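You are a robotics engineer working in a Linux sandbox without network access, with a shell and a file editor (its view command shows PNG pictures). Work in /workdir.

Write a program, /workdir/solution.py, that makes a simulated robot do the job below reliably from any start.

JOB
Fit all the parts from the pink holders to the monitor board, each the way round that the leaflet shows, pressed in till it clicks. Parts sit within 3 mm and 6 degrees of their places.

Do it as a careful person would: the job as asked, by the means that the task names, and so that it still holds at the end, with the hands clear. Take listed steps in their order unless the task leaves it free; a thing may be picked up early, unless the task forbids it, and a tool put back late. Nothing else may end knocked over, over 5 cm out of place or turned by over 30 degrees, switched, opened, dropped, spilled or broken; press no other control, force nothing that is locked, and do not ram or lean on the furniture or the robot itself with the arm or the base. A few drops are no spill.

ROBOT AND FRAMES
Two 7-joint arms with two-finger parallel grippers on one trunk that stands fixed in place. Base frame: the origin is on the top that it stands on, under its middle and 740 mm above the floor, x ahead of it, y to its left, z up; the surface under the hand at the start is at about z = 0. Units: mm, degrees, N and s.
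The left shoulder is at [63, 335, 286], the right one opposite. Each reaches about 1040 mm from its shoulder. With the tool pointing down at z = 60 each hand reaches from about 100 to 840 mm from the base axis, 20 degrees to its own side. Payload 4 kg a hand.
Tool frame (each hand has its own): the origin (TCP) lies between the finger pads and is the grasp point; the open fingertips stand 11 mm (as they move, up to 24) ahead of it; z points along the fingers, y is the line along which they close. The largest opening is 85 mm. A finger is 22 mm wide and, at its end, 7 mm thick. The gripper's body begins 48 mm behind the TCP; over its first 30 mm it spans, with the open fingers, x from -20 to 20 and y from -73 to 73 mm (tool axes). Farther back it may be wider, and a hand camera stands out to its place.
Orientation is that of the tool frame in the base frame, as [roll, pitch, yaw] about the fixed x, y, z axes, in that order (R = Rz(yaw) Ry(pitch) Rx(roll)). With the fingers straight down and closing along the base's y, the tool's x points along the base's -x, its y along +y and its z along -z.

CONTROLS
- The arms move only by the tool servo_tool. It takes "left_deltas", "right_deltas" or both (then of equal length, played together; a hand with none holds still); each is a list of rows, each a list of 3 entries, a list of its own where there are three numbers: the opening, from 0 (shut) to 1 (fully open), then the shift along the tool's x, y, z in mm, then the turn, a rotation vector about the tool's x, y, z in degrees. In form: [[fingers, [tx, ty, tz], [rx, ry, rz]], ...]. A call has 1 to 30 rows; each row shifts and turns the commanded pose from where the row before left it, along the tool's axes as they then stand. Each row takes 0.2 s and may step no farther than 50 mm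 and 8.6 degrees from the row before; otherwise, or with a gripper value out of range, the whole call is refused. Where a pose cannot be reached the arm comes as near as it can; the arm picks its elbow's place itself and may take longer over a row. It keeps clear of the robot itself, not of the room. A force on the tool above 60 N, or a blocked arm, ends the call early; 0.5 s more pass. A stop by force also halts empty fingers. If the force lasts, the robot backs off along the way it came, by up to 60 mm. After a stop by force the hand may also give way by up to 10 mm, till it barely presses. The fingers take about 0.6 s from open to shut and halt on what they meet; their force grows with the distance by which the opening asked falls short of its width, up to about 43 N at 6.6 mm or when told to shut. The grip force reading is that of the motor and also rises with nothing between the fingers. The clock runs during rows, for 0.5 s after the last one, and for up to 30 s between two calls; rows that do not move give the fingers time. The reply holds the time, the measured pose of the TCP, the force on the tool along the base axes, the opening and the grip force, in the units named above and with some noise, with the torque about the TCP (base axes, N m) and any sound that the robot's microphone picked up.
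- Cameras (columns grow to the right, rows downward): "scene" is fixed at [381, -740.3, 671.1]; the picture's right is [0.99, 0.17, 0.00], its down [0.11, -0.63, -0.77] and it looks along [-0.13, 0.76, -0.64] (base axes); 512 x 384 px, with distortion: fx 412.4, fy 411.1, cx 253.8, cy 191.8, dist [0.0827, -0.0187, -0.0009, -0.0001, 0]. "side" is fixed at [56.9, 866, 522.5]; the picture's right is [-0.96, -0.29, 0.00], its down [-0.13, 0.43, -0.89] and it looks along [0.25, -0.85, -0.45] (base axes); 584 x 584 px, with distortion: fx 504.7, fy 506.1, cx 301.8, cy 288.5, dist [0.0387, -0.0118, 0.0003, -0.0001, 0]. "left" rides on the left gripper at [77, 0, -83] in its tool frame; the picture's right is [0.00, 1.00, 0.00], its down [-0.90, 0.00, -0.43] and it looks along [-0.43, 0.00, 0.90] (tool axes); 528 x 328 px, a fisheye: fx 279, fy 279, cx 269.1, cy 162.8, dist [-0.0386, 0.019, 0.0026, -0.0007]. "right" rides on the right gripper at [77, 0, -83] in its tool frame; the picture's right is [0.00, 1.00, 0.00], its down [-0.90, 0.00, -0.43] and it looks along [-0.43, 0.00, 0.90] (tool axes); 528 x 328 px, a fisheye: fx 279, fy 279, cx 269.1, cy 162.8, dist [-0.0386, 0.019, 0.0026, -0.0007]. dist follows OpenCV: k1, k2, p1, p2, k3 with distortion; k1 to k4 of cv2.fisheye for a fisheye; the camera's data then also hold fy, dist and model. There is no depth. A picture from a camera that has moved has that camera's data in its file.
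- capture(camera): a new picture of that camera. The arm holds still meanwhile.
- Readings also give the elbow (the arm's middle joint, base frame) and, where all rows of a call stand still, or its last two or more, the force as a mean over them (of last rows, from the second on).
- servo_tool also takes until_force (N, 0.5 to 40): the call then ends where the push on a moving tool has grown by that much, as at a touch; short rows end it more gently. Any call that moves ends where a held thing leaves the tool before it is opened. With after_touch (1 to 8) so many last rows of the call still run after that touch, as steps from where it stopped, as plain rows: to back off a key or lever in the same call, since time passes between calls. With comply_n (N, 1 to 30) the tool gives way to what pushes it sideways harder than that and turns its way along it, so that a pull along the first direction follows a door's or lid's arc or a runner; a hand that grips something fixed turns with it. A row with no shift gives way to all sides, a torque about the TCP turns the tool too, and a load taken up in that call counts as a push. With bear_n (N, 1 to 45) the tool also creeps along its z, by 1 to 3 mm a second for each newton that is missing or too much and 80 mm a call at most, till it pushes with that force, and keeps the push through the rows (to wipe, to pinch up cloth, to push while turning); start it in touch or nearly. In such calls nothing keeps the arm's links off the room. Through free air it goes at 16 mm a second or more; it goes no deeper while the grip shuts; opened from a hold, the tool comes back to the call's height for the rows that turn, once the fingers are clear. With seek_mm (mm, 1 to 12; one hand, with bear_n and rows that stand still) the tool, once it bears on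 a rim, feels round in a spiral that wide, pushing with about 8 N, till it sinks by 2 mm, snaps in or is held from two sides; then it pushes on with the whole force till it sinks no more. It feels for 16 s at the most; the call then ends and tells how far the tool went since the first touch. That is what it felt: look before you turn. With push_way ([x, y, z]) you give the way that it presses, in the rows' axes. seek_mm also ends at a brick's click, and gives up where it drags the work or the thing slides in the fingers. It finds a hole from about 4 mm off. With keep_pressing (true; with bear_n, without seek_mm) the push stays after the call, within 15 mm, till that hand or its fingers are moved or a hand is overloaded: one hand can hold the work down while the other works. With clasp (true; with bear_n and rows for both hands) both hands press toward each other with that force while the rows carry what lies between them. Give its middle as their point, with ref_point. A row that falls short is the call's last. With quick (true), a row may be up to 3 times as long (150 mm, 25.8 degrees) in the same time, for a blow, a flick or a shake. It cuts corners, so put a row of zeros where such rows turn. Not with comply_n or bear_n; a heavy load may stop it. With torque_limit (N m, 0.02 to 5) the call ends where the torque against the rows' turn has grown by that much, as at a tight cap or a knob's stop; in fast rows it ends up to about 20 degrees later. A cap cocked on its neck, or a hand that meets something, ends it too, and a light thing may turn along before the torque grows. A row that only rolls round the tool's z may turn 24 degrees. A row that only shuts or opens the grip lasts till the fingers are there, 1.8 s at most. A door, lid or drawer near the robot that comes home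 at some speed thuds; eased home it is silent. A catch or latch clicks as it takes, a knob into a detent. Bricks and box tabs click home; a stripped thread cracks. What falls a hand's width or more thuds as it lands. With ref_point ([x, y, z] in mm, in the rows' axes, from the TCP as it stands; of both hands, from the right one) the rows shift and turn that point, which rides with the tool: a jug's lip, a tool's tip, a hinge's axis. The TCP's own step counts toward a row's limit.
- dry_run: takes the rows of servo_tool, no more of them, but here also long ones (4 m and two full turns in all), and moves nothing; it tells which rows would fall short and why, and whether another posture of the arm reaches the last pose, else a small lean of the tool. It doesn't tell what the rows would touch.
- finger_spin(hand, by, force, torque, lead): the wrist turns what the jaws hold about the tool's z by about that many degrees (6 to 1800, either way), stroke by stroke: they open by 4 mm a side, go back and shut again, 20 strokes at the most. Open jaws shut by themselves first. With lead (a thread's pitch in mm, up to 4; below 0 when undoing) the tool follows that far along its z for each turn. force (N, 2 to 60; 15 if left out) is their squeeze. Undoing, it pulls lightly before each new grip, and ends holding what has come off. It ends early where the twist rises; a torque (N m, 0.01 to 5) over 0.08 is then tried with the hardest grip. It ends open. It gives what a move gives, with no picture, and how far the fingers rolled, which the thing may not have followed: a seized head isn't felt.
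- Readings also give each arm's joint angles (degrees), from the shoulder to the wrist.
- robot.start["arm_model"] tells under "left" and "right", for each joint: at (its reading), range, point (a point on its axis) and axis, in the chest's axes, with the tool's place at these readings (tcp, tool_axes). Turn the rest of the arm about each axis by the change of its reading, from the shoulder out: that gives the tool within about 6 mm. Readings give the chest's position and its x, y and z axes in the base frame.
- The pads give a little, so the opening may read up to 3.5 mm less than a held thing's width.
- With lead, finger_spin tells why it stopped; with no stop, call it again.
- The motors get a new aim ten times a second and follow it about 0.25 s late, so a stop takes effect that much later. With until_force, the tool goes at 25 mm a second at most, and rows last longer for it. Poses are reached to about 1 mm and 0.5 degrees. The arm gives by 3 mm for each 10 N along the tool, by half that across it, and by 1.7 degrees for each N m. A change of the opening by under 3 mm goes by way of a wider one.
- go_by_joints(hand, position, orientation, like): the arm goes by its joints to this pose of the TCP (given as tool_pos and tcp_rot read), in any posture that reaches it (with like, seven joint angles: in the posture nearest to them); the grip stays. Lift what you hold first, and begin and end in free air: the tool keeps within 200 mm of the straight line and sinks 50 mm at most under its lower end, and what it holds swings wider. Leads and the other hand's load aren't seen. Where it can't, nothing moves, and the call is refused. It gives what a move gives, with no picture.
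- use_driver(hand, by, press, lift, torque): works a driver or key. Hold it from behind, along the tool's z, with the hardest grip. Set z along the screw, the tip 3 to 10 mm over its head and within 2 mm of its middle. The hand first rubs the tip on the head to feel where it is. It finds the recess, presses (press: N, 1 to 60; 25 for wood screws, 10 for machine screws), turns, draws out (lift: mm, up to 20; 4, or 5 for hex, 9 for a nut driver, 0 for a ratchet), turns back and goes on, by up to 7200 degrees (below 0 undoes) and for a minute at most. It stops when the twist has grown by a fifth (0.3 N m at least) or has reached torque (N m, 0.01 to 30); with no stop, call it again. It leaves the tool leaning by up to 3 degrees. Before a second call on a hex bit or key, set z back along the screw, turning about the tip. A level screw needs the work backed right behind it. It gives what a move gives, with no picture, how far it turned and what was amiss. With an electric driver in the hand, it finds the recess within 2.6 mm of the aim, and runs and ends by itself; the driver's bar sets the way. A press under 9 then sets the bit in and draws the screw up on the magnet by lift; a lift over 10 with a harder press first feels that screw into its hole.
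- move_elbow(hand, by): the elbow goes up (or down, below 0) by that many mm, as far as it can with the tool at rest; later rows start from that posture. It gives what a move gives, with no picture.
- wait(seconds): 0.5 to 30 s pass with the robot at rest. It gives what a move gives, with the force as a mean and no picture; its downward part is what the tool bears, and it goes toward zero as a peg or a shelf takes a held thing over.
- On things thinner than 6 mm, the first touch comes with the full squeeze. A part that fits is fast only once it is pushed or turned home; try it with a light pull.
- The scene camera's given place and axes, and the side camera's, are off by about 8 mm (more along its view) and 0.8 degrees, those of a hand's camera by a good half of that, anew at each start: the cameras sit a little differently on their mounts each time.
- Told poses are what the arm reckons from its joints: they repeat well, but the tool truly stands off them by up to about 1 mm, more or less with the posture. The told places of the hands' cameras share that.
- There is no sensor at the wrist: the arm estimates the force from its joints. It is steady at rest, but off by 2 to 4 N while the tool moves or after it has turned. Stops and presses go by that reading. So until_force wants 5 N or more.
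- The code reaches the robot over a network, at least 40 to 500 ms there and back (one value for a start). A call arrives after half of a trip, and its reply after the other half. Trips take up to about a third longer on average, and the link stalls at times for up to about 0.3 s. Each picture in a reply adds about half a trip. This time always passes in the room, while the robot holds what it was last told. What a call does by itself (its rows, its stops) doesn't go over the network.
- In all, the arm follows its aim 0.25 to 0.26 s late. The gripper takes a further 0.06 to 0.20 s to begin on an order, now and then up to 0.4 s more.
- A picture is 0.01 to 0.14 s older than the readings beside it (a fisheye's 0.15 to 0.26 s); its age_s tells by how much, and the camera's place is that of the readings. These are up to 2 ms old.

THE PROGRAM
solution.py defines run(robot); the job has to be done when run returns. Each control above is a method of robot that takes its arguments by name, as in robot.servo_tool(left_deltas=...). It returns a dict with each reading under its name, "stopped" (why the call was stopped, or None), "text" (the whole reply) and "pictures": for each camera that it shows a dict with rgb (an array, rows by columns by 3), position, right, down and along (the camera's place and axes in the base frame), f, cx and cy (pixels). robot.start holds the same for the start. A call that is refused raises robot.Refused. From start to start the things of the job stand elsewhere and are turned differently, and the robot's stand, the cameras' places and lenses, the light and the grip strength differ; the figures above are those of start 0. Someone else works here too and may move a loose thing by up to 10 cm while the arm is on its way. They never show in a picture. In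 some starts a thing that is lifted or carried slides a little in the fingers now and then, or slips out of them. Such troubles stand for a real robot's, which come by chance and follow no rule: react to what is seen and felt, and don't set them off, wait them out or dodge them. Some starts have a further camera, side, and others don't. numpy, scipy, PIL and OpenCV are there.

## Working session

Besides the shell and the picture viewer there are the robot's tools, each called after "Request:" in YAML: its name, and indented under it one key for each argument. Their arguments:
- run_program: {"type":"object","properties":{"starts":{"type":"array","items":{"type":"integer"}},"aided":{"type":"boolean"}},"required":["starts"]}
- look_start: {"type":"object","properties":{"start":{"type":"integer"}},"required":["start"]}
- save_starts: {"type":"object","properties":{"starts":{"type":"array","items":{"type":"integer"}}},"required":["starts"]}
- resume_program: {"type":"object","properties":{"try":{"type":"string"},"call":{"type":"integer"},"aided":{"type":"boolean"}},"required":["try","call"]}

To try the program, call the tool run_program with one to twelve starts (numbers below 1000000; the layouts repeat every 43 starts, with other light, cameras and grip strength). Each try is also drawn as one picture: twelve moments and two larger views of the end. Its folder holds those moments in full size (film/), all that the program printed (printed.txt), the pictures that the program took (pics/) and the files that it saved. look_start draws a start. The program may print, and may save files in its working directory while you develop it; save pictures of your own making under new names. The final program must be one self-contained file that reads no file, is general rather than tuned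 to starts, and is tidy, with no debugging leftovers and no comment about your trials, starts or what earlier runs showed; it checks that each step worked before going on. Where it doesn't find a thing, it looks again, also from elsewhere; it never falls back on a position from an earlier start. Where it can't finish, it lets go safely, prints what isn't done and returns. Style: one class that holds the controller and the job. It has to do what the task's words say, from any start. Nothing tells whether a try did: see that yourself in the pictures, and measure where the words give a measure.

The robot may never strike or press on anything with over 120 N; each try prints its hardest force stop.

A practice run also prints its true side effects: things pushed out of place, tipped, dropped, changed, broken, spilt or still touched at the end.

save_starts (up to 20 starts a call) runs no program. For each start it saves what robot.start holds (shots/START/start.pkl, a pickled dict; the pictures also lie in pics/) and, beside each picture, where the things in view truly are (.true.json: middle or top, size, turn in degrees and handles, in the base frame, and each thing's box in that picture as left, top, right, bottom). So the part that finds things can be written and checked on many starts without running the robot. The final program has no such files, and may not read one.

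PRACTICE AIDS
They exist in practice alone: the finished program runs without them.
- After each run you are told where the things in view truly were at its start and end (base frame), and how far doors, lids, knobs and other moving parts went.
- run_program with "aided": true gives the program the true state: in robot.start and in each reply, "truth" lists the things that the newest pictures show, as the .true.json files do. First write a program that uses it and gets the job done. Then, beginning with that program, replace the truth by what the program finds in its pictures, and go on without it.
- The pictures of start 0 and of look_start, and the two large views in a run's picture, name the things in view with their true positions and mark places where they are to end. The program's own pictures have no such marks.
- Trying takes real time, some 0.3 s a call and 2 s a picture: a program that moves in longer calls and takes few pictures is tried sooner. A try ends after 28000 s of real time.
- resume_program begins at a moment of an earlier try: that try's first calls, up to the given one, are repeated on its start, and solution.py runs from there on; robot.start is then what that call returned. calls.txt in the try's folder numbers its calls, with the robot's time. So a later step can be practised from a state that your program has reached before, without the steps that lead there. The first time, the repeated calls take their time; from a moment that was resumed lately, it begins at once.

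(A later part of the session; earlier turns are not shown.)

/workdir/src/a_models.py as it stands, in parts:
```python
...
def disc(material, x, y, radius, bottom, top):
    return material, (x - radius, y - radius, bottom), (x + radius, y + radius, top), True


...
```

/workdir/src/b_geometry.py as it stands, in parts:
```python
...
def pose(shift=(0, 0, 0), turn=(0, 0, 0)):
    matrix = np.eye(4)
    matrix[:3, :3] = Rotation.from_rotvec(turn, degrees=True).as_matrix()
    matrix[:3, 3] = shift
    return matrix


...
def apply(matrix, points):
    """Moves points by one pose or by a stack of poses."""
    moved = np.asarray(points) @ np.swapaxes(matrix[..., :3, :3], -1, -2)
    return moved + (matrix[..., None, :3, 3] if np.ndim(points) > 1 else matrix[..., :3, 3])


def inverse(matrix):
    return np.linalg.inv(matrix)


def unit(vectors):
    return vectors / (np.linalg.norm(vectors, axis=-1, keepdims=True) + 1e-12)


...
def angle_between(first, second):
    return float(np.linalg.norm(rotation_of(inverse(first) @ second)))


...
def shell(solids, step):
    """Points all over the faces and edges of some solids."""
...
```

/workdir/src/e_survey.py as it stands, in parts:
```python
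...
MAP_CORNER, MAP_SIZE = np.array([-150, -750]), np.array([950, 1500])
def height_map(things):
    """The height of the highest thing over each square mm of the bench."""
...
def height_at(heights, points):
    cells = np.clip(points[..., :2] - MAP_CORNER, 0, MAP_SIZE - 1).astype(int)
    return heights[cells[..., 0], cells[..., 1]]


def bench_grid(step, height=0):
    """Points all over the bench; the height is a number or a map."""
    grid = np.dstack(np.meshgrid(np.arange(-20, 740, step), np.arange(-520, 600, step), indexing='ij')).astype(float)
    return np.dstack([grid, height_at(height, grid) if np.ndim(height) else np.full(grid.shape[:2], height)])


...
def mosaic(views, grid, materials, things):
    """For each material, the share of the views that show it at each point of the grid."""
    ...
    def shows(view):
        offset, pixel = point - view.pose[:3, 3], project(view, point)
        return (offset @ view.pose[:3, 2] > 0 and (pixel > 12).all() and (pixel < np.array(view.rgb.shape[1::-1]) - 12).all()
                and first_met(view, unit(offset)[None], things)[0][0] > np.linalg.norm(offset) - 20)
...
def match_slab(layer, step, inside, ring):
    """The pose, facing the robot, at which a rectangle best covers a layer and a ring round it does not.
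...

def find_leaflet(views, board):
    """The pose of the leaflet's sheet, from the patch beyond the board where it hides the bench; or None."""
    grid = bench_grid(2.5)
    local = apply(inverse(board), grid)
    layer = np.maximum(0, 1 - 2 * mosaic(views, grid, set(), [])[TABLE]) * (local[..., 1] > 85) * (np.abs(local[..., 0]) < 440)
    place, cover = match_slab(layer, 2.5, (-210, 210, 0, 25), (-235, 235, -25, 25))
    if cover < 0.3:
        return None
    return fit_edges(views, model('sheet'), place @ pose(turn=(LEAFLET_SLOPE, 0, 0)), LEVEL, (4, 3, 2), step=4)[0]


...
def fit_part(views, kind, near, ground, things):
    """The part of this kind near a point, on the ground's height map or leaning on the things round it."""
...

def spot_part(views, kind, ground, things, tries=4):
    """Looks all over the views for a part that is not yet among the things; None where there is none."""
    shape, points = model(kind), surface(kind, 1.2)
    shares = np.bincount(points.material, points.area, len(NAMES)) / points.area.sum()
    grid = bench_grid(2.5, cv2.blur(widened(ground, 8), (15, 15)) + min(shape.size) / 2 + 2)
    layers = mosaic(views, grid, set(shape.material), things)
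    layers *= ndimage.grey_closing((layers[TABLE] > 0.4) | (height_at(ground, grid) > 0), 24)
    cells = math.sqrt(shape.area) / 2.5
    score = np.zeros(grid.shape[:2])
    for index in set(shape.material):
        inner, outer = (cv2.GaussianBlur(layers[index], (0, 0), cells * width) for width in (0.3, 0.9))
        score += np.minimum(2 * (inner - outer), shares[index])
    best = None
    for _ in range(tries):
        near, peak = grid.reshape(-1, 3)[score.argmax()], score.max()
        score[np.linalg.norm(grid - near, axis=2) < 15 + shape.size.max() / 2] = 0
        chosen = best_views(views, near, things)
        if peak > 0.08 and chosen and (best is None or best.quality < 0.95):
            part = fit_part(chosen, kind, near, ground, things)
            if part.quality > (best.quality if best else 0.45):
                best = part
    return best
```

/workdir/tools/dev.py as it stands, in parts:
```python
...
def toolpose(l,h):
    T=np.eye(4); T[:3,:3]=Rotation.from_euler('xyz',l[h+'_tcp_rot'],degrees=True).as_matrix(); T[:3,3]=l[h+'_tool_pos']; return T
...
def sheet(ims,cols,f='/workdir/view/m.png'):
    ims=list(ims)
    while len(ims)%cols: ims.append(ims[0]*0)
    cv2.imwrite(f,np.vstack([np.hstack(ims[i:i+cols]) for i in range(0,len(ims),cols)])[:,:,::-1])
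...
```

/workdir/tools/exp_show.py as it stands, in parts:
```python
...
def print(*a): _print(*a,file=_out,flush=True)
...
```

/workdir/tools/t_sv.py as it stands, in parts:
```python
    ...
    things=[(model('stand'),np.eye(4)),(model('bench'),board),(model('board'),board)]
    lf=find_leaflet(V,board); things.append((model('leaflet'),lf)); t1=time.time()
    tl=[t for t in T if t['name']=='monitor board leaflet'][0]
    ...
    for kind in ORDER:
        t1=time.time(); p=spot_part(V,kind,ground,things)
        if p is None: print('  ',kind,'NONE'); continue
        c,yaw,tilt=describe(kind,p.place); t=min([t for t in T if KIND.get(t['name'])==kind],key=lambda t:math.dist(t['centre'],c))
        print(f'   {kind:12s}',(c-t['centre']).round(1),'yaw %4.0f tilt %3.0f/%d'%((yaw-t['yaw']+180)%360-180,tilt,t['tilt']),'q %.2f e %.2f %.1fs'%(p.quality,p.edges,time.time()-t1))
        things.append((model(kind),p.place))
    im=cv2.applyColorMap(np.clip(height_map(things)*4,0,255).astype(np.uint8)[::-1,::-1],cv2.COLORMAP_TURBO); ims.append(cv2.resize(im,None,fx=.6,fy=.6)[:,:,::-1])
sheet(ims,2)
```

```bash
cd /workdir; python3 - <<'E'
s=open('src/e_survey.py').read()
s=s.replace("""    layers = mosaic(views, grid, set(shape.material), things)
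    layers *= ndimage.grey_closing((layers[TABLE] > 0.4) | (height_at(ground, grid) > 0), 24)
""","""    layers = mosaic(views, grid, set(shape.material), things) * bench
""")
s=s.replace("def spot_part(views, kind, ground, things, tries=4):","def spot_part(views, kind, bench, ground, things, tries=4):").replace("best.quality < 0.95","best.quality < 0.8")
a=s.index("def find_leaflet"); b=s.index("    place, cover = match_slab(layer, 2.5, (-210")
s=s[:a]+'''def find_bench(bare):
    """Which points of the grid are on the bench, from the layer of where it shows."""
    labels = ndimage.label(ndimage.binary_opening(bare > 0.4, iterations=2))[0]
    return ndimage.grey_closing(ndimage.binary_fill_holes(labels == np.bincount(labels[labels > 0]).argmax()), 24)


def find_leaflet(views, bare, board):
    """The pose of the leaflet's sheet, from the patch beyond the board where it hides the bench; or None."""
    local = apply(inverse(board), bench_grid(2.5))
    layer = np.maximum(0, 1 - 2 * bare) * (local[..., 1] > 85) * (np.abs(local[..., 0]) < 440)
'''+s[b:]
open('src/e_survey.py','w').write(s)
s=open('tools/t_sv.py').read()
s=s.replace("lf=find_leaflet(V,board)","bare=mosaic(V,bench_grid(2.5),set(),[])[TABLE]; bench=find_bench(bare); lf=find_leaflet(V,bare,board)").replace("spot_part(V,kind,ground","spot_part(V,kind,bench,ground")
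s=s.replace("height_map(things)*4,","height_map(things)*4+40*(1-height_at2(bench)),").replace("ims=[]","ims=[]\ndef height_at2(b):\n    g=np.indices(MAP_SIZE).transpose(1,2,0)+MAP_CORNER; i=np.clip((g-[-20,-520])/2.5,0,np.array(b.shape)-1).astype(int); return b[i[...,0],i[...,1]]")
s=s.replace("sheet(ims,2)","sheet(ims,2,'/workdir/view/m%s.png'%sys.argv[1][:2].strip(','))")
open('tools/t_sv.py','w').write(s)
E
cd tools; python3 t_sv.py 5,22 > /tmp/a.txt & python3 t_sv.py 26,29 > /tmp/b.txt; wait; cat /tmp/a.txt /tmp/b.txt | grep -E "leaflet|display|buzzer|NONE"; python3 -c "
import cv2,numpy as np
cv2.imwrite('/workdir/view/m.png',cv2.resize(np.vstack([cv2.imread('/workdir/view/m5.png'),cv2.imread('/workdir/view/m26.png')]),None,fx=.7,fy=.7,interpolation=cv2.INTER_AREA))"
```

```text
5 leaflet [ 3.27 -0.57] -90.1329216592879 -90.0 1.6s
   display      [ 1.6 -0.9  0.5] yaw   -0 tilt  48/46 q 0.82 e 0.66 4.0s
   buzzer       [ 1.4 -1.7 -0.6] yaw  -86 tilt   0/0 q 0.82 e 0.74 2.6s
22 leaflet [2.72 0.1 ] -90.48716233212103 -90.0 1.4s
   display NONE
   buzzer       [ 0.3 -0.4 -0.7] yaw  154 tilt   0/0 q 1.09 e 0.78 4.0s
26 leaflet [1.9  0.17] -90.35170488991814 -90.0 1.4s
   display      [-0.  -0.1 -0.7] yaw    0 tilt   0/0 q 1.08 e 0.77 2.2s
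   buzzer       [-0.9  0.9  0.8] yaw  144 tilt 171/165 q 1.14 e 0.66 3.4s
29 leaflet [2.95 0.13] -89.98228617840863 -90.0 1.1s
   display      [ 0.2 -1.  -0.6] yaw   -1 tilt   0/0 q 0.83 e 0.64 2.3s
   buzzer       [ 0.2 -0.2  0.1] yaw -180 tilt  90/90 q 0.81 e 0.60 1.9s
```

View /workdir/view/m.png

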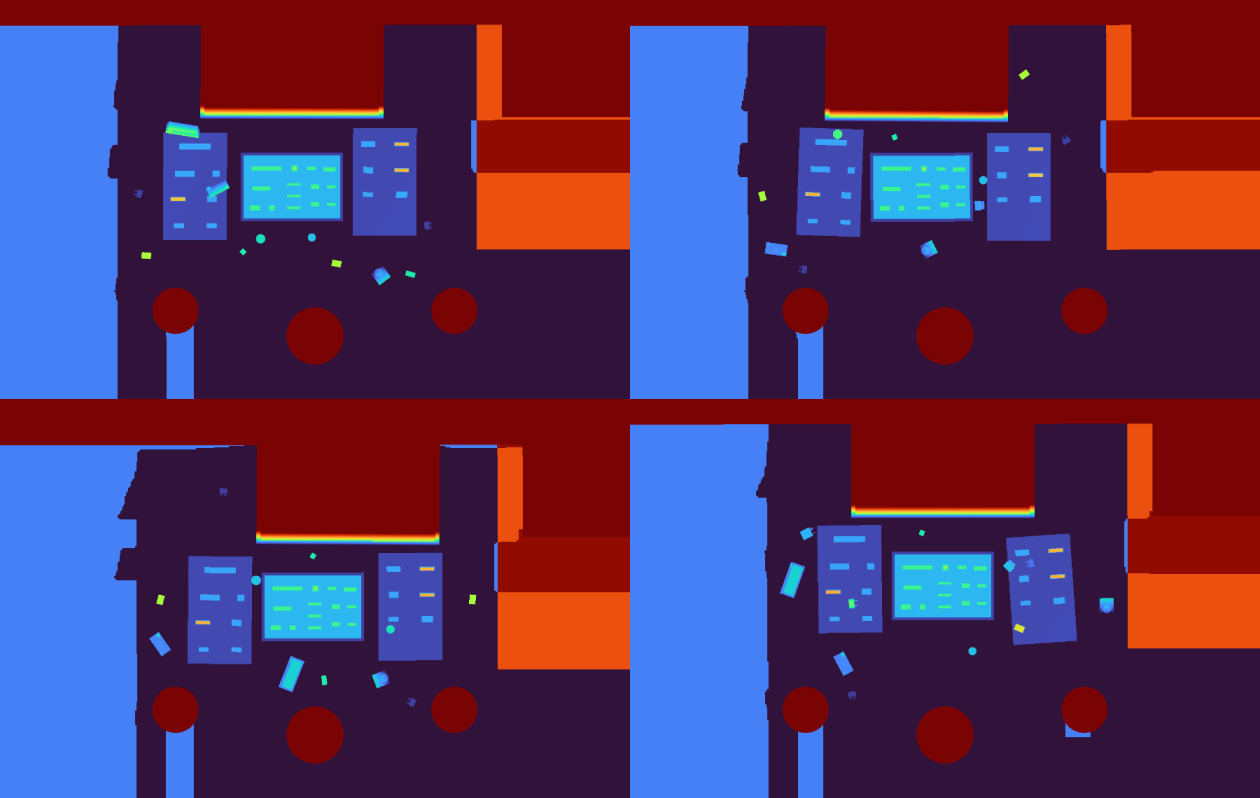

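```bash
cd /workdir; python3 - <<'E'
s=open('src/e_survey.py').read()
s=s.replace("    best = None\n    for _ in range(tries):","    best, score = None, cv2.GaussianBlur(score, (0, 0), 0.3 * cells)\n    for _ in range(tries):")
s=s.replace("part = fit_part(chosen, kind, near, ground, things)\n","part = fit_part(chosen, kind, near, ground, things); part.near = near; part.peak=peak; part.n=_\n")
s=s.replace("peak > 0.08","peak > 0.05")
open('src/e_survey.py','w').write(s)
s=open('tools/t_sv.py').read()
s=s.replace("'yaw %4.0f","(p.near-t['centre']).round(0),'peak %.2f #%d'%(p.peak,p.n),'yaw %4.0f")
open('tools/t_sv.py','w').write(s)
E
cd tools; python3 t_sv.py 5,22 > /tmp/a.txt & python3 t_sv.py 26,29 > /tmp/b.txt; wait; cat /tmp/a.txt /tmp/b.txt | grep -vE "leaflet|holder|map" | cut -c1-120
```

```text
   display      [ 1.7 -0.9  0.4] [ 2. -1.  1.] peak 0.43 #0 yaw   -0 tilt  47/46 q 0.82 e 0.66 3.1s
   controller   [ 1.3 -0.7 -0.6] [1. 2. 3.] peak 0.55 #0 yaw    0 tilt  40/38 q 1.03 e 0.63 2.8s
   clock        [0.6 0.4 0.3] [-0. -2.  2.] peak 0.53 #0 yaw    0 tilt  29/29 q 0.90 e 0.66 2.3s
   card         [ 0.3  0.7 -2.7] [10.  7. -9.] peak 0.39 #0 yaw   -0 tilt   0/0 q 0.90 e 0.68 2.7s
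   card         [-0.3  0.7 -2.7] [ 5. -0. -6.] peak 0.31 #0 yaw   -2 tilt   0/0 q 0.83 e 0.64 2.9s
   card         [ 1.1 -0.5 -0.8] [  2. -10.  -6.] peak 0.28 #2 yaw   -0 tilt   0/0 q 0.86 e 0.70 3.8s
   buzzer       [ 1.4 -1.7 -0.6] [ 2. -1.  1.] peak 0.49 #0 yaw -154 tilt   0/0 q 0.83 e 0.75 2.5s
   relay        [ 0.5 -0.4 -0.7] [-2.  1. -7.] peak 0.64 #0 yaw    0 tilt   0/0 q 1.19 e 0.69 2.6s
   relay        [ 1.5  0.5 -0.7] [-2. -1. -7.] peak 0.64 #0 yaw    1 tilt   0/0 q 1.15 e 0.66 1.7s
   green plug   [ 0.2 -0.2 -0.7] [-2.  2. -4.] peak 0.57 #0 yaw -180 tilt   0/0 q 0.88 e 0.54 2.8s
   orange plug  [ 1.3 -1.8 -0.8] [ 1. -3. -4.] peak 0.50 #0 yaw -177 tilt   0/0 q 0.93 e 0.73 2.3s
   knob         [ 0.7 -0.4 -0.7] [-2. -0.  1.] peak 0.58 #0 yaw   17 tilt   0/0 q 1.05 e 0.59 1.9s
   red fuse     [ 1.6 -0.2 -0. ] [ 2. -4.  2.] peak 0.64 #0 yaw -180 tilt  90/88 q 1.15 e 0.72 2.4s
   yellow fuse  [ 0.3 -0.9  0. ] [-0.  2.  2.] peak 0.61 #0 yaw    0 tilt  90/88 q 1.18 e 0.69 1.9s
   display      [ 0.3 -0.9 -0.6] [ 0. -2.  1.] peak 0.25 #0 yaw   -1 tilt   0/0 q 0.82 e 0.70 2.3s
   controller   [ 0.4 -0.2 -0.2] [ 2. -2.  2.] peak 0.57 #0 yaw    0 tilt   0/0 q 0.87 e 0.50 2.7s
   clock        [ 0.7 -0.5  0.3] [ 2. -2.  2.] peak 0.50 #0 yaw    1 tilt  29/29 q 1.03 e 0.74 1.9s
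   card         [ 0.3  0.9 -0.5] [10.  7. -9.] peak 0.35 #0 yaw    0 tilt   2/0 q 0.85 e 0.66 2.0s
   card         [ 1.3 -1.2 -0.7] [ 4. -8. -6.] peak 0.27 #3 yaw   -0 tilt   0/0 q 0.88 e 0.71 7.5s
   card         [-0.3  0.9 -0.7] [ 4. -0. -6.] peak 0.31 #1 yaw   -1 tilt   0/0 q 0.78 e 0.59 5.1s
   buzzer       [ 0.3 -0.6 -0.8] [-2.  2.  5.] peak 0.61 #0 yaw  -56 tilt   1/0 q 1.04 e 0.79 3.5s
   relay        [ 0.2  1.4 -0.7] [ 6.  2. -7.] peak 0.71 #0 yaw    1 tilt   0/0 q 1.28 e 0.67 1.6s
   relay        [ 0.8 -0.4 -0.7] [ 0. -2. -7.] peak 0.57 #0 yaw    0 tilt   0/0 q 1.16 e 0.72 1.9s
   green plug   [-0.2  0.6  1.5] [-1.  0.  2.] peak 0.69 #0 yaw -180 tilt  96/90 q 1.32 e 0.65 2.7s
   orange plug  [ 0.4 -1.  -0.7] [ 2. -4. -4.] peak 0.56 #0 yaw   -0 tilt   0/0 q 0.69 e 0.52 3.1s
   knob         [-0.3  2.1 -2.7] [-1. -2.  3.] peak 0.65 #0 yaw   -2 tilt   0/20 q 0.84 e 0.39 2.2s
   red fuse     [ 1.5  0.2 -0. ] [ 0. -3.  2.] peak 0.48 #0 yaw   -0 tilt  90/88 q 0.68 e 0.65 2.3s
   yellow fuse  [ 0.6  0.5 -0. ] [-2. -2.  2.] peak 0.65 #0 yaw   -1 tilt  90/88 q 1.11 e 0.69 1.6s
   display      [-0.  -0.1 -0.7] [5. 2. 1.] peak 0.35 #0 yaw    0 tilt   0/0 q 1.07 e 0.77 2.5s
   controller   [-0.7 -0.3 -0.2] [0. 1. 2.] peak 0.55 #0 yaw   -0 tilt   0/0 q 1.16 e 0.70 2.0s
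   clock        [ 0.3 -0.3  0.3] [0. 4. 2.] peak 0.55 #0 yaw    0 tilt  29/29 q 1.20 e 0.78 2.4s
   card         [ 0.6  0.5 -1.2] [ 8.  7. -7.] peak 0.31 #1 yaw    0 tilt   1/0 q 0.91 e 0.76 2.8s
   card         [-0.3  0.6 -0.7] [-3. -8. -6.] peak 0.28 #2 yaw   -1 tilt   0/0 q 0.89 e 0.70 3.2s
   card         [ 0.4  0.4 -2.7] [-0.  2. -6.] peak 0.28 #2 yaw   -0 tilt   0/0 q 0.78 e 0.63 5.1s
   buzzer       [-0.9  0.9  0.8] [-2.  1.  2.] peak 0.60 #1 yaw  144 tilt 171/165 q 1.14 e 0.66 4.5s
   relay        [ 0.   0.7 -0.7] [ 0. -2. -7.] peak 0.58 #0 yaw   -0 tilt   0/0 q 1.20 e 0.75 2.2s
   relay        [ 0.9 -0.2 -0.7] [ 3.  2. -7.] peak 0.57 #0 yaw    1 tilt   0/0 q 1.16 e 0.74 1.8s
   green plug   [ 0.3 -0.1 -0.7] [-2.  2. -4.] peak 0.65 #0 yaw    1 tilt   0/0 q 1.07 e 0.66 3.2s
   orange plug  [ 0.1  0.4 -0.7] [ 2.  1. -4.] peak 0.61 #0 yaw  180 tilt   0/0 q 0.92 e 0.60 3.2s
   knob         [ 0.6 -0.  -0.8] [-1.  0.  1.] peak 0.68 #0 yaw -156 tilt   0/0 q 1.26 e 0.69 2.3s
   red fuse     [-1.2  0.9  0. ] [1. 0. 2.] peak 0.68 #0 yaw -179 tilt  90/88 q 1.05 e 0.67 2.6s
   yellow fuse  [ 0.6  0.1 -0. ] [-0. -1.  2.] peak 0.65 #0 yaw    2 tilt  90/88 q 1.12 e 0.70 1.9s
   display      [ 0.2 -1.  -0.6] [-2.  4.  1.] peak 0.30 #0 yaw   -1 tilt   0/0 q 0.82 e 0.63 1.6s
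   controller   [ 0.8 -0.3 -0.2] [1. 0. 2.] peak 0.58 #0 yaw    0 tilt   0/0 q 1.15 e 0.62 1.5s
   clock        [-0.2 -0.   0.3] [2. 0. 2.] peak 0.55 #0 yaw    0 tilt  29/29 q 1.21 e 0.80 1.6s
   card         [ 0.9  0.5 -0.8] [ 8.  4. -8.] peak 0.36 #0 yaw    0 tilt   2/0 q 0.98 e 0.77 2.1s
   card         [ 0.4 -0.2 -0.7] [ 3.  0. -6.] peak 0.29 #0 yaw   -0 tilt   0/0 q 0.85 e 0.66 2.2s
   card         [ 0.5 -1.  -0.7] [  2. -10.  -6.] peak 0.26 #0 yaw   -1 tilt   0/0 q 0.87 e 0.72 2.7s
   buzzer       [ 0.4 -0.2 -0.1] [-0.  1.  1.] peak 0.59 #1 yaw    1 tilt  90/90 q 0.84 e 0.60 2.6s
   relay        [ 0.8 -0.5 -0.4] [0. 3. 2.] peak 0.72 #0 yaw    0 tilt  90/90 q 1.39 e 0.68 2.1s
   relay        [-0.  -0.1 -0.6] [-2.  2. -7.] peak 0.44 #0 yaw   -0 tilt   2/0 q 1.08 e 0.81 2.3s
   green plug   [-0.1  1.  -0.1] [-0.  0.  2.] peak 0.74 #0 yaw  179 tilt  95/90 q 1.34 e 0.72 3.3s
   orange plug  [ 0.1 -0.  -0.7] [ 4.  0. -4.] peak 0.57 #0 yaw   -4 tilt   0/0 q 0.85 e 0.57 2.0s
   knob         [ 0.6 -0.4 -0.7] [-2.  0.  1.] peak 0.54 #0 yaw  -26 tilt   0/0 q 1.24 e 0.75 1.8s
   red fuse     [ 0.8 -0.1 -0. ] [4. 2. 2.] peak 0.66 #0 yaw    0 tilt  90/88 q 1.05 e 0.75 1.9s
   yellow fuse  [ 0.1  0.8 -0. ] [-0. -2.  2.] peak 0.60 #0 yaw  180 tilt  90/88 q 1.23 e 0.72 2.3s
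```

```bash
cd /workdir; python3 - <<'E'
import pickle,numpy as np,glob
np.set_printoptions(precision=1,suppress=True,linewidth=170)
P=[];
for f in sorted(glob.glob('shots/*/start.pkl')):
    d=pickle.load(open(f,'rb')); P.append([*d['chest position'],*np.array(d['chest axes']).ravel()[[1,2,5]]*57.3,*d['left_tool_pos'],*d['right_tool_pos']])
P=np.array(P); print(len(P)); print(P.min(0)); print(P.max(0))
print([k for k in d if k not in('pictures',)])
print(d['text'][:1500])
E
sed -n 1,200p runs/013_start30/out.txt | cut -c1-330 | head -60
```

```text
45
[  -0.3   -0.2  285.6    0.     0.     0.   361.2   94.4  239.4  364.1 -269.6  241.2]
[  0.3   0.2 286.1   0.    0.    0.  566.  619.  347.9 535.3  64.6 344.3]
['stopped', 'text', 't', 'left_tool_pos', 'left_tcp_rot', 'left_ft_force', 'left_torque', 'left_opening', 'left_grasp_force', 'left_joint angles', 'left_elbow', 'right_tool_pos', 'right_tcp_rot', 'right_ft_force', 'right_torque', 'right_opening', 'right_grasp_force', 'right_joint angles', 'right_elbow', 'chest position', 'chest axes', 'arm_model']
t: 0.0
left_tool_pos: [511.0, 483.1, 259.1]
left_tcp_rot: [180.0, 0.0, 180.0]
left_ft_force: [0.0, 0.0, 0.0]
left_torque: [0.0, 0.0, 0.0]
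left_opening: 85.1
left_grasp_force: 0.1
left_joint angles: [7.6, 28.4, 42.0, 84.4, -19.2, 74.6, -143.9]
left_elbow: [262.9, 309.9, 654.0]
right_tool_pos: [375.8, 21.2, 272.4]
right_tcp_rot: [179.9, 0.0, 180.0]
right_ft_force: [0.0, 0.0, 0.0]
right_torque: [0.0, 0.0, 0.0]
right_opening: 85.1
right_grasp_force: 0.1
right_joint angles: [47.1, 23.9, -1.2, 82.6, 0.5, 73.5, 131.7]
right_elbow: [180.0, -209.0, 671.1]
chest position: [-0.1, 0.1, 285.7]
chest axes: [[1.0, 0.0004, 0.0], [-0.0004, 1.0, 0.0], [0.0, 0.0, 1.0]]
go left [300. 420. 260.] dq 65.0 dt 4.0 err [0.  0.1 0.2] q [-20.  -4.   0. 119.   0.  64. -70.] [ 7. -0.  7.  0.  0. -0.  0.] None
go right [ 300. -380.  260.] dq 208.0 dt 11.2 err [-0.4  0.2  0.4] q [-11.  -5.   0. 121.   0.  65. -79.] [ 2. -0.  2.  0.  0. -0.  1.] None
===== cell sensing card left {'name': 'cell sensing card', 'centre': [332.0, 314.0, 26.0], 'size': [34.0, 8.0, 37.0], 'yaw': -88.0, 'tilt': 0, 'foot_top_z': [7.0, 44.0]}
go left [332.   314.   130.47] dq 29.0 dt 2.2 err [-0.2  -0.5  -0.07] q [  4.  12.   0. 132.   0.  35. -96.] [ 1. -0.  2.  0. -0. -0.  1.] None
gripped 22.9 [332.3, 313.6, 61.0] [-180.0, -0.1, 92.2] F [-2.1, 0.0, 1.0] open 8.0 8.6 None {}
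go left [361.    51.   141.37] dq 45.0 dt 3.0 err [-0.4  -0.2   0.13] q [  35.   26.  -11.  107.    6.   47. -139.] [ 2. -0.  3.  0. -2. -0.  2.] None
above 31.7 [360.9, 51.5, 81.3] [179.8, 0.0, 90.0] F [-1.6, 0.3, 0.5] open 8.0 23.6 None {}
S [361.    51.    71.37]
STOP stopped in row 6 (left hand): the force on the tool changed by as much as was asked; the commanded pose now lies on the row's line, as far along as the tool got
touch 34.7 [361.3, 51.3, 76.8] [179.8, 0.0, 90.1] F [0.2, -0.1, 0.3] open 8.0 24.1 stopped in row 6 (left hand): the force on the tool changed by as much as was asked; the commanded pose now lies on the row's line, as far along as the tool got {'stopped in row 6 (left hand)': "the force on the tool changed by as much as was aske
t: 34.7
left_tool_pos: [361.3, 51.3, 76.8]
left_tcp_rot: [179.8, 0.0, 90.1]
left_ft_force: [0.2, -0.1, 0.3]
left_torque: [0.05, 0.09, 0.04]
left_opening: 8.0
left_grasp_force: 24.1
left_joint angles: [38.4, 32.7, -6.0, 111.6, 5.8, 35.9, -138.2]
left_elbow: [240.9, 193.0, 640.0]
right_tool_pos: [299.
seek 37.8 [361.6, 51.4, 70.7] [179.9, 0.0, 90.1] F [-0.7, -0.4, 0.5] open 8.0 24.1 stopped in row 3 (left hand): it sank and bears again, or is held from two sides; the commanded pose is now the measured one {'the left tool went since the first touch': [0.4, 0.0, -5.7], 'heard': 'snap', 'stopped in row 3 (left hand)': 'it sank a
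t: 37.8
left_tool_pos: [361.6, 51.4, 70.7]
left_tcp_rot: [179.9, 0.0, 90.1]
left_ft_force: [-0.7, -0.4, 0.5]
left_mean force: [-1.06, 1.31, 9.68]
left_torque: [0.04, -0.02, 0.02]
left_opening: 8.0
left_grasp_force: 24.1
left_joint angles: [38.6, 33.5, -5.6, 111.7, 5.5, 35.0, -137.9]
left_elbow: [244.0, 190.1, 636.9]
right_tool_pos: [299.7, -379.8, 260.4]
right_tcp_rot: [-179.8, 0.3, -90.1]
right_ft_force: [1.4, 1.1, 2.6]
right_mean force: [1.44, 1.25, 2.31]
right_torque: [-0.24, 0.21, -0.04]
right_opening: 85.1
right_grasp_force: 0.0
right_joint angles: [-9.6, -5.5, 2.5, 120.9, 0.0, 64.5, -78.
open 39.2 [361.6, 51.4, 70.7] [179.9, 0.0, 90.1] F [0.0, -0.4, -0.1] open 16.0 0.0 None {}
go left [300. 420. 260.] dq 66.0 dt 4.3 err [-0.1  0.1  0. ] q [-20.  -4.   0. 119.   0.  64. -70.] [ 0. -0.  1.  0.  0. -0.  0.] None
===== cell sensing card right {'name': 'cell sensing card', 'centre': [433.0, -218.0, 26.0], 'size': [34.0, 8.0, 37.0], 'yaw': 86.0, 'tilt': 0, 'foot_top_z': [7.0, 44.0]}
go right [ 433.   -218.    130.47] dq 33.0 dt 2.3 err [-0.1   0.2  -0.37] q [  17.   24.    0.  112.    0.   43. -111.] [ 1. -0.  1.  0. -0. -0.  1.] None
gripped 53.7 [432.4, -218.1, 60.3] [-179.9, -0.2, -94.1] F [-0.2, -1.0, 2.6] open 8.0 9.1 None {}
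go right [333.    51.   141.37] dq 140.0 dt 7.8 err [ 0.   -0.3   0.23] q [49. 32. -9. 96.  6. 52. 30.] [-0.  0.  0.  0. -0. -0.  0.] None
above 67.8 [333.4, 51.1, 81.4] [-180.0, 0.1, 89.9] F [2.8, 0.7, 5.2] open 8.0 24.1 None {}
S [333.    51.    71.37]
STOP stopped in row 8 (right hand): the force on the tool changed by as much as was asked; the commanded pose now lies on the row's line, as far along as the tool got
touch 71.0 [333.3, 51.5, 75.3] [-180.0, 0.0, 90.0] F [-0.7, 1.1, -0.6] open 8.0 23.2 stopped in row 8 (right hand): the force on the tool changed by as much as was asked; the commanded pose now lies on the row's line, as far along as the tool got {'stopped in row 8 (right hand)': "the force on the tool changed by as much as was 
t: 71.0
left_tool_pos: [300.1, 420.1, 260.0]
left_tcp_rot: [-180.0, -0.2, 90.0]
left_ft_force: [-0.6, -1.2, -2.2]
left_torque: [0.23, -0.08, 0.08]
left_opening: 16.0
left_grasp_force: 0.0
left_joint angles: [-19.9, -3.7, 0.7, 119.4, 0.2, 64.2, -69.5]
left_elbow: [32.0, 326.0, 706.1]
right_tool_pos: 
seek 76.7 [333.3, 51.9, 69.7] [-179.9, 0.7, 89.9] F [-2.8, -1.0, -1.6] open 8.0 24.0 stopped in row 3 (right hand): it sank and bears again, or is held from two sides; the commanded pose is now the measured one {'the right tool went since the first touch': [0.1, 0.2, -5.2], 'heard': 'snap', 'stopped in row 3 (right hand)': 'it s
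```

```bash
cd /workdir
cat > src/c_hand.py <<'E'


# ---------------------------------------------------------------- arms and hands

SIDES = {'left': 1, 'right': -1}
UPPER_ARM, FOREARM, HAND = 420.8, 314.4, 309.5
JOINT_SIGNS = {'left': np.array([-1, 1, 1, 1, 1, 1, 1]), 'right': np.array([1, 1, -1, 1, -1, 1, -1])}
JOINT_LIMITS = np.array([[-175, 175], [-126, 126], [-175, 175], [2, 145], [-175, 175], [-117, 117], [-175, 175]])
FULL_OPENING = 85
CAMERA = np.array([77, 0, -83])
CAMERA_AXIS = np.array([-0.43, 0, 0.903])
DOWN = pose(turn=(0, 180, 0))
HAND_BODY = [disc('black', 0, 0, 39, -140, -48), box('black', 84, 0, 44, 36, -119, -75),
             box('black', 20, 0, 130, 94, -155, -135), disc('white', 0, 0, 47, -310, -155)]


def shoulder(hand):
    return np.array([60, 332 * SIDES[hand], 285.7])


def tip(opening):
    """How far the fingertips stand ahead of the TCP."""
    return math.sqrt(57.5 ** 2 - (opening / 2 - 5.7) ** 2) - 33


def finger_solids(opening):
    """The two pads, their backs, and the links that carry them."""
    half, end = opening / 2, tip(opening)
    return [box('black', 0, side * (half + inner + thick / 2), width, thick, end - back, end - front)
            for inner, thick, width, back, front in (
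                (0, 7.5, 22, 38, 0), (7.5, 6.5, 15, 38, 5), (0, 30, 36, 58, 36), (-3, 74 - half, 40, 100, 54))
            for side in (-1, 1)]


@lru_cache(None)
def hand_points(opening, step):
    """Points all over a hand in its tool frame, closest together on the fingers."""
    fingers = finger_solids(opening)
    return np.vstack([shell(fingers[:4], step), shell(fingers[4:] + HAND_BODY[:2], step + 6), shell(HAND_BODY[2:], 25)])


def arm_at(hand, joints):
    """For rows of joint angles, the tool's poses and points along the middle of the arm."""
    angles = np.atleast_2d(joints) * JOINT_SIGNS[hand]
    upper = Rotation.from_euler('ZYZ', angles[:, :3], degrees=True)
    lower = upper * Rotation.from_euler('Y', angles[:, 3:4], degrees=True)
    last = lower * Rotation.from_euler('ZYZ', angles[:, 4:] + (0, 0, 180), degrees=True)
    elbow = shoulder(hand) + upper.apply((0, 0, UPPER_ARM))
    wrist = elbow + lower.apply((0, 0, FOREARM))
    tools = np.tile(np.eye(4), (len(angles), 1, 1))
    tools[:, :3, :3], tools[:, :3, 3] = last.as_matrix(), wrist + last.apply((0, 0, HAND))
    return tools, elbow[:, None] + np.linspace(0, 1, 9)[:, None] * (wrist - elbow)[:, None]


def postures(hand, tool):
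    """The joint angles that put a hand at a pose, and how awkward each set is, the easiest first."""
    wrist = tool[:3, 3] - HAND * tool[:3, 2]
    span, axis = math.dist(wrist, shoulder(hand)), unit(wrist - shoulder(hand))
    if not 200 < span < UPPER_ARM + FOREARM - 15 or abs(axis[2]) > 0.999:
        return np.zeros((0, 7)), np.zeros(0)
    along = (span ** 2 + UPPER_ARM ** 2 - FOREARM ** 2) / (2 * span)
    up, swivel = unit((0, 0, 1) - axis * axis[2]), np.radians(np.arange(-75, 76, 7.5))[:, None]
    radial = np.cos(swivel) * up + np.sin(swivel) * np.cross(axis, up)
    elbows = shoulder(hand) + along * axis + math.sqrt(UPPER_ARM ** 2 - along ** 2) * radial
    upper, lower = unit(elbows - shoulder(hand)), unit(wrist - elbows)
    hinge = unit(np.cross(upper, lower))

    def three_joints(turns):
        return np.c_[np.arctan2(turns[:, 1, 2], turns[:, 0, 2]), np.arccos(np.clip(turns[:, 2, 2], -1, 1)),
                     np.arctan2(turns[:, 2, 1], -turns[:, 2, 0])]

    angles = np.degrees(np.c_[
        three_joints(np.stack([np.cross(hinge, upper), hinge, upper], 2)), np.arccos((upper * lower).sum(1)),
        three_joints(np.stack([np.cross(hinge, lower), hinge, lower], 1) @ tool[:3, :3] * (-1, -1, 1))])
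    angles = np.vstack([angles, angles * (1, -1, 1, 1, 1, 1, 1) + (180, 0, 180, 0, 0, 0, 0)])
    angles = np.vstack([angles, angles * (1, 1, 1, 1, 1, -1, 1) + (0, 0, 0, 0, 180, 0, 180)])
    angles = (angles * JOINT_SIGNS[hand] + 180) % 360 - 180
    margin = np.minimum(angles - JOINT_LIMITS[:, 0], JOINT_LIMITS[:, 1] - angles)
    costs = (np.tile(swivel[:, 0] / 0.8, 4) ** 2 + (np.maximum(0, 1 - margin / 20) ** 2).sum(1) * 2
             + ((angles[:, [0, 2, 4]] / 130) ** 2).sum(1) + np.maximum(0, 1 - np.abs(angles[:, 5]) / 15))
    order = [index for index in np.argsort(costs) if margin[index].min() > 3]
    return angles[order], costs[order]
E
cd tools; cat > t_fk.py <<'E'
from dev import *
for r in ('014_start5','014_start29'):
    L=pickle.load(open(f'/workdir/runs/{r}/log.pkl','rb'))[:-1]; E=[]
    for e in L:
        for h in SIDES:
            T=toolpose(e[2],h); q=np.array(e[2][h+'_joint angles']); F,arm=arm_at(h,q)
            qs,c=postures(h,T)
            E.append((*(F[0,:3,3]-T[:3,3]),angle_between(F[0],T),math.dist(arm[0,0],e[2][h+'_elbow']),np.abs(qs-q).max(1).min(),np.abs(arm_at(h,qs)[0]-T).max()))
    print(np.abs(E).max(0),np.abs(E).mean(0))
t0=time.time()
for _ in range(200): postures('left',T)
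print((time.time()-t0)/200, len(hand_points(30,4)),len(hand_points(30,12)))
E
python3 t_fk.py
```

```text
[8.9  8.09 6.18 0.17 9.07 9.3  0.  ] [3.11 2.55 1.31 0.09 4.44 5.76 0.  ]
[9.   6.06 5.43 0.19 8.36 9.38 0.  ] [3.13 2.52 1.21 0.09 4.2  5.44 0.  ]
1.102924346923828e-05 1858 728
```

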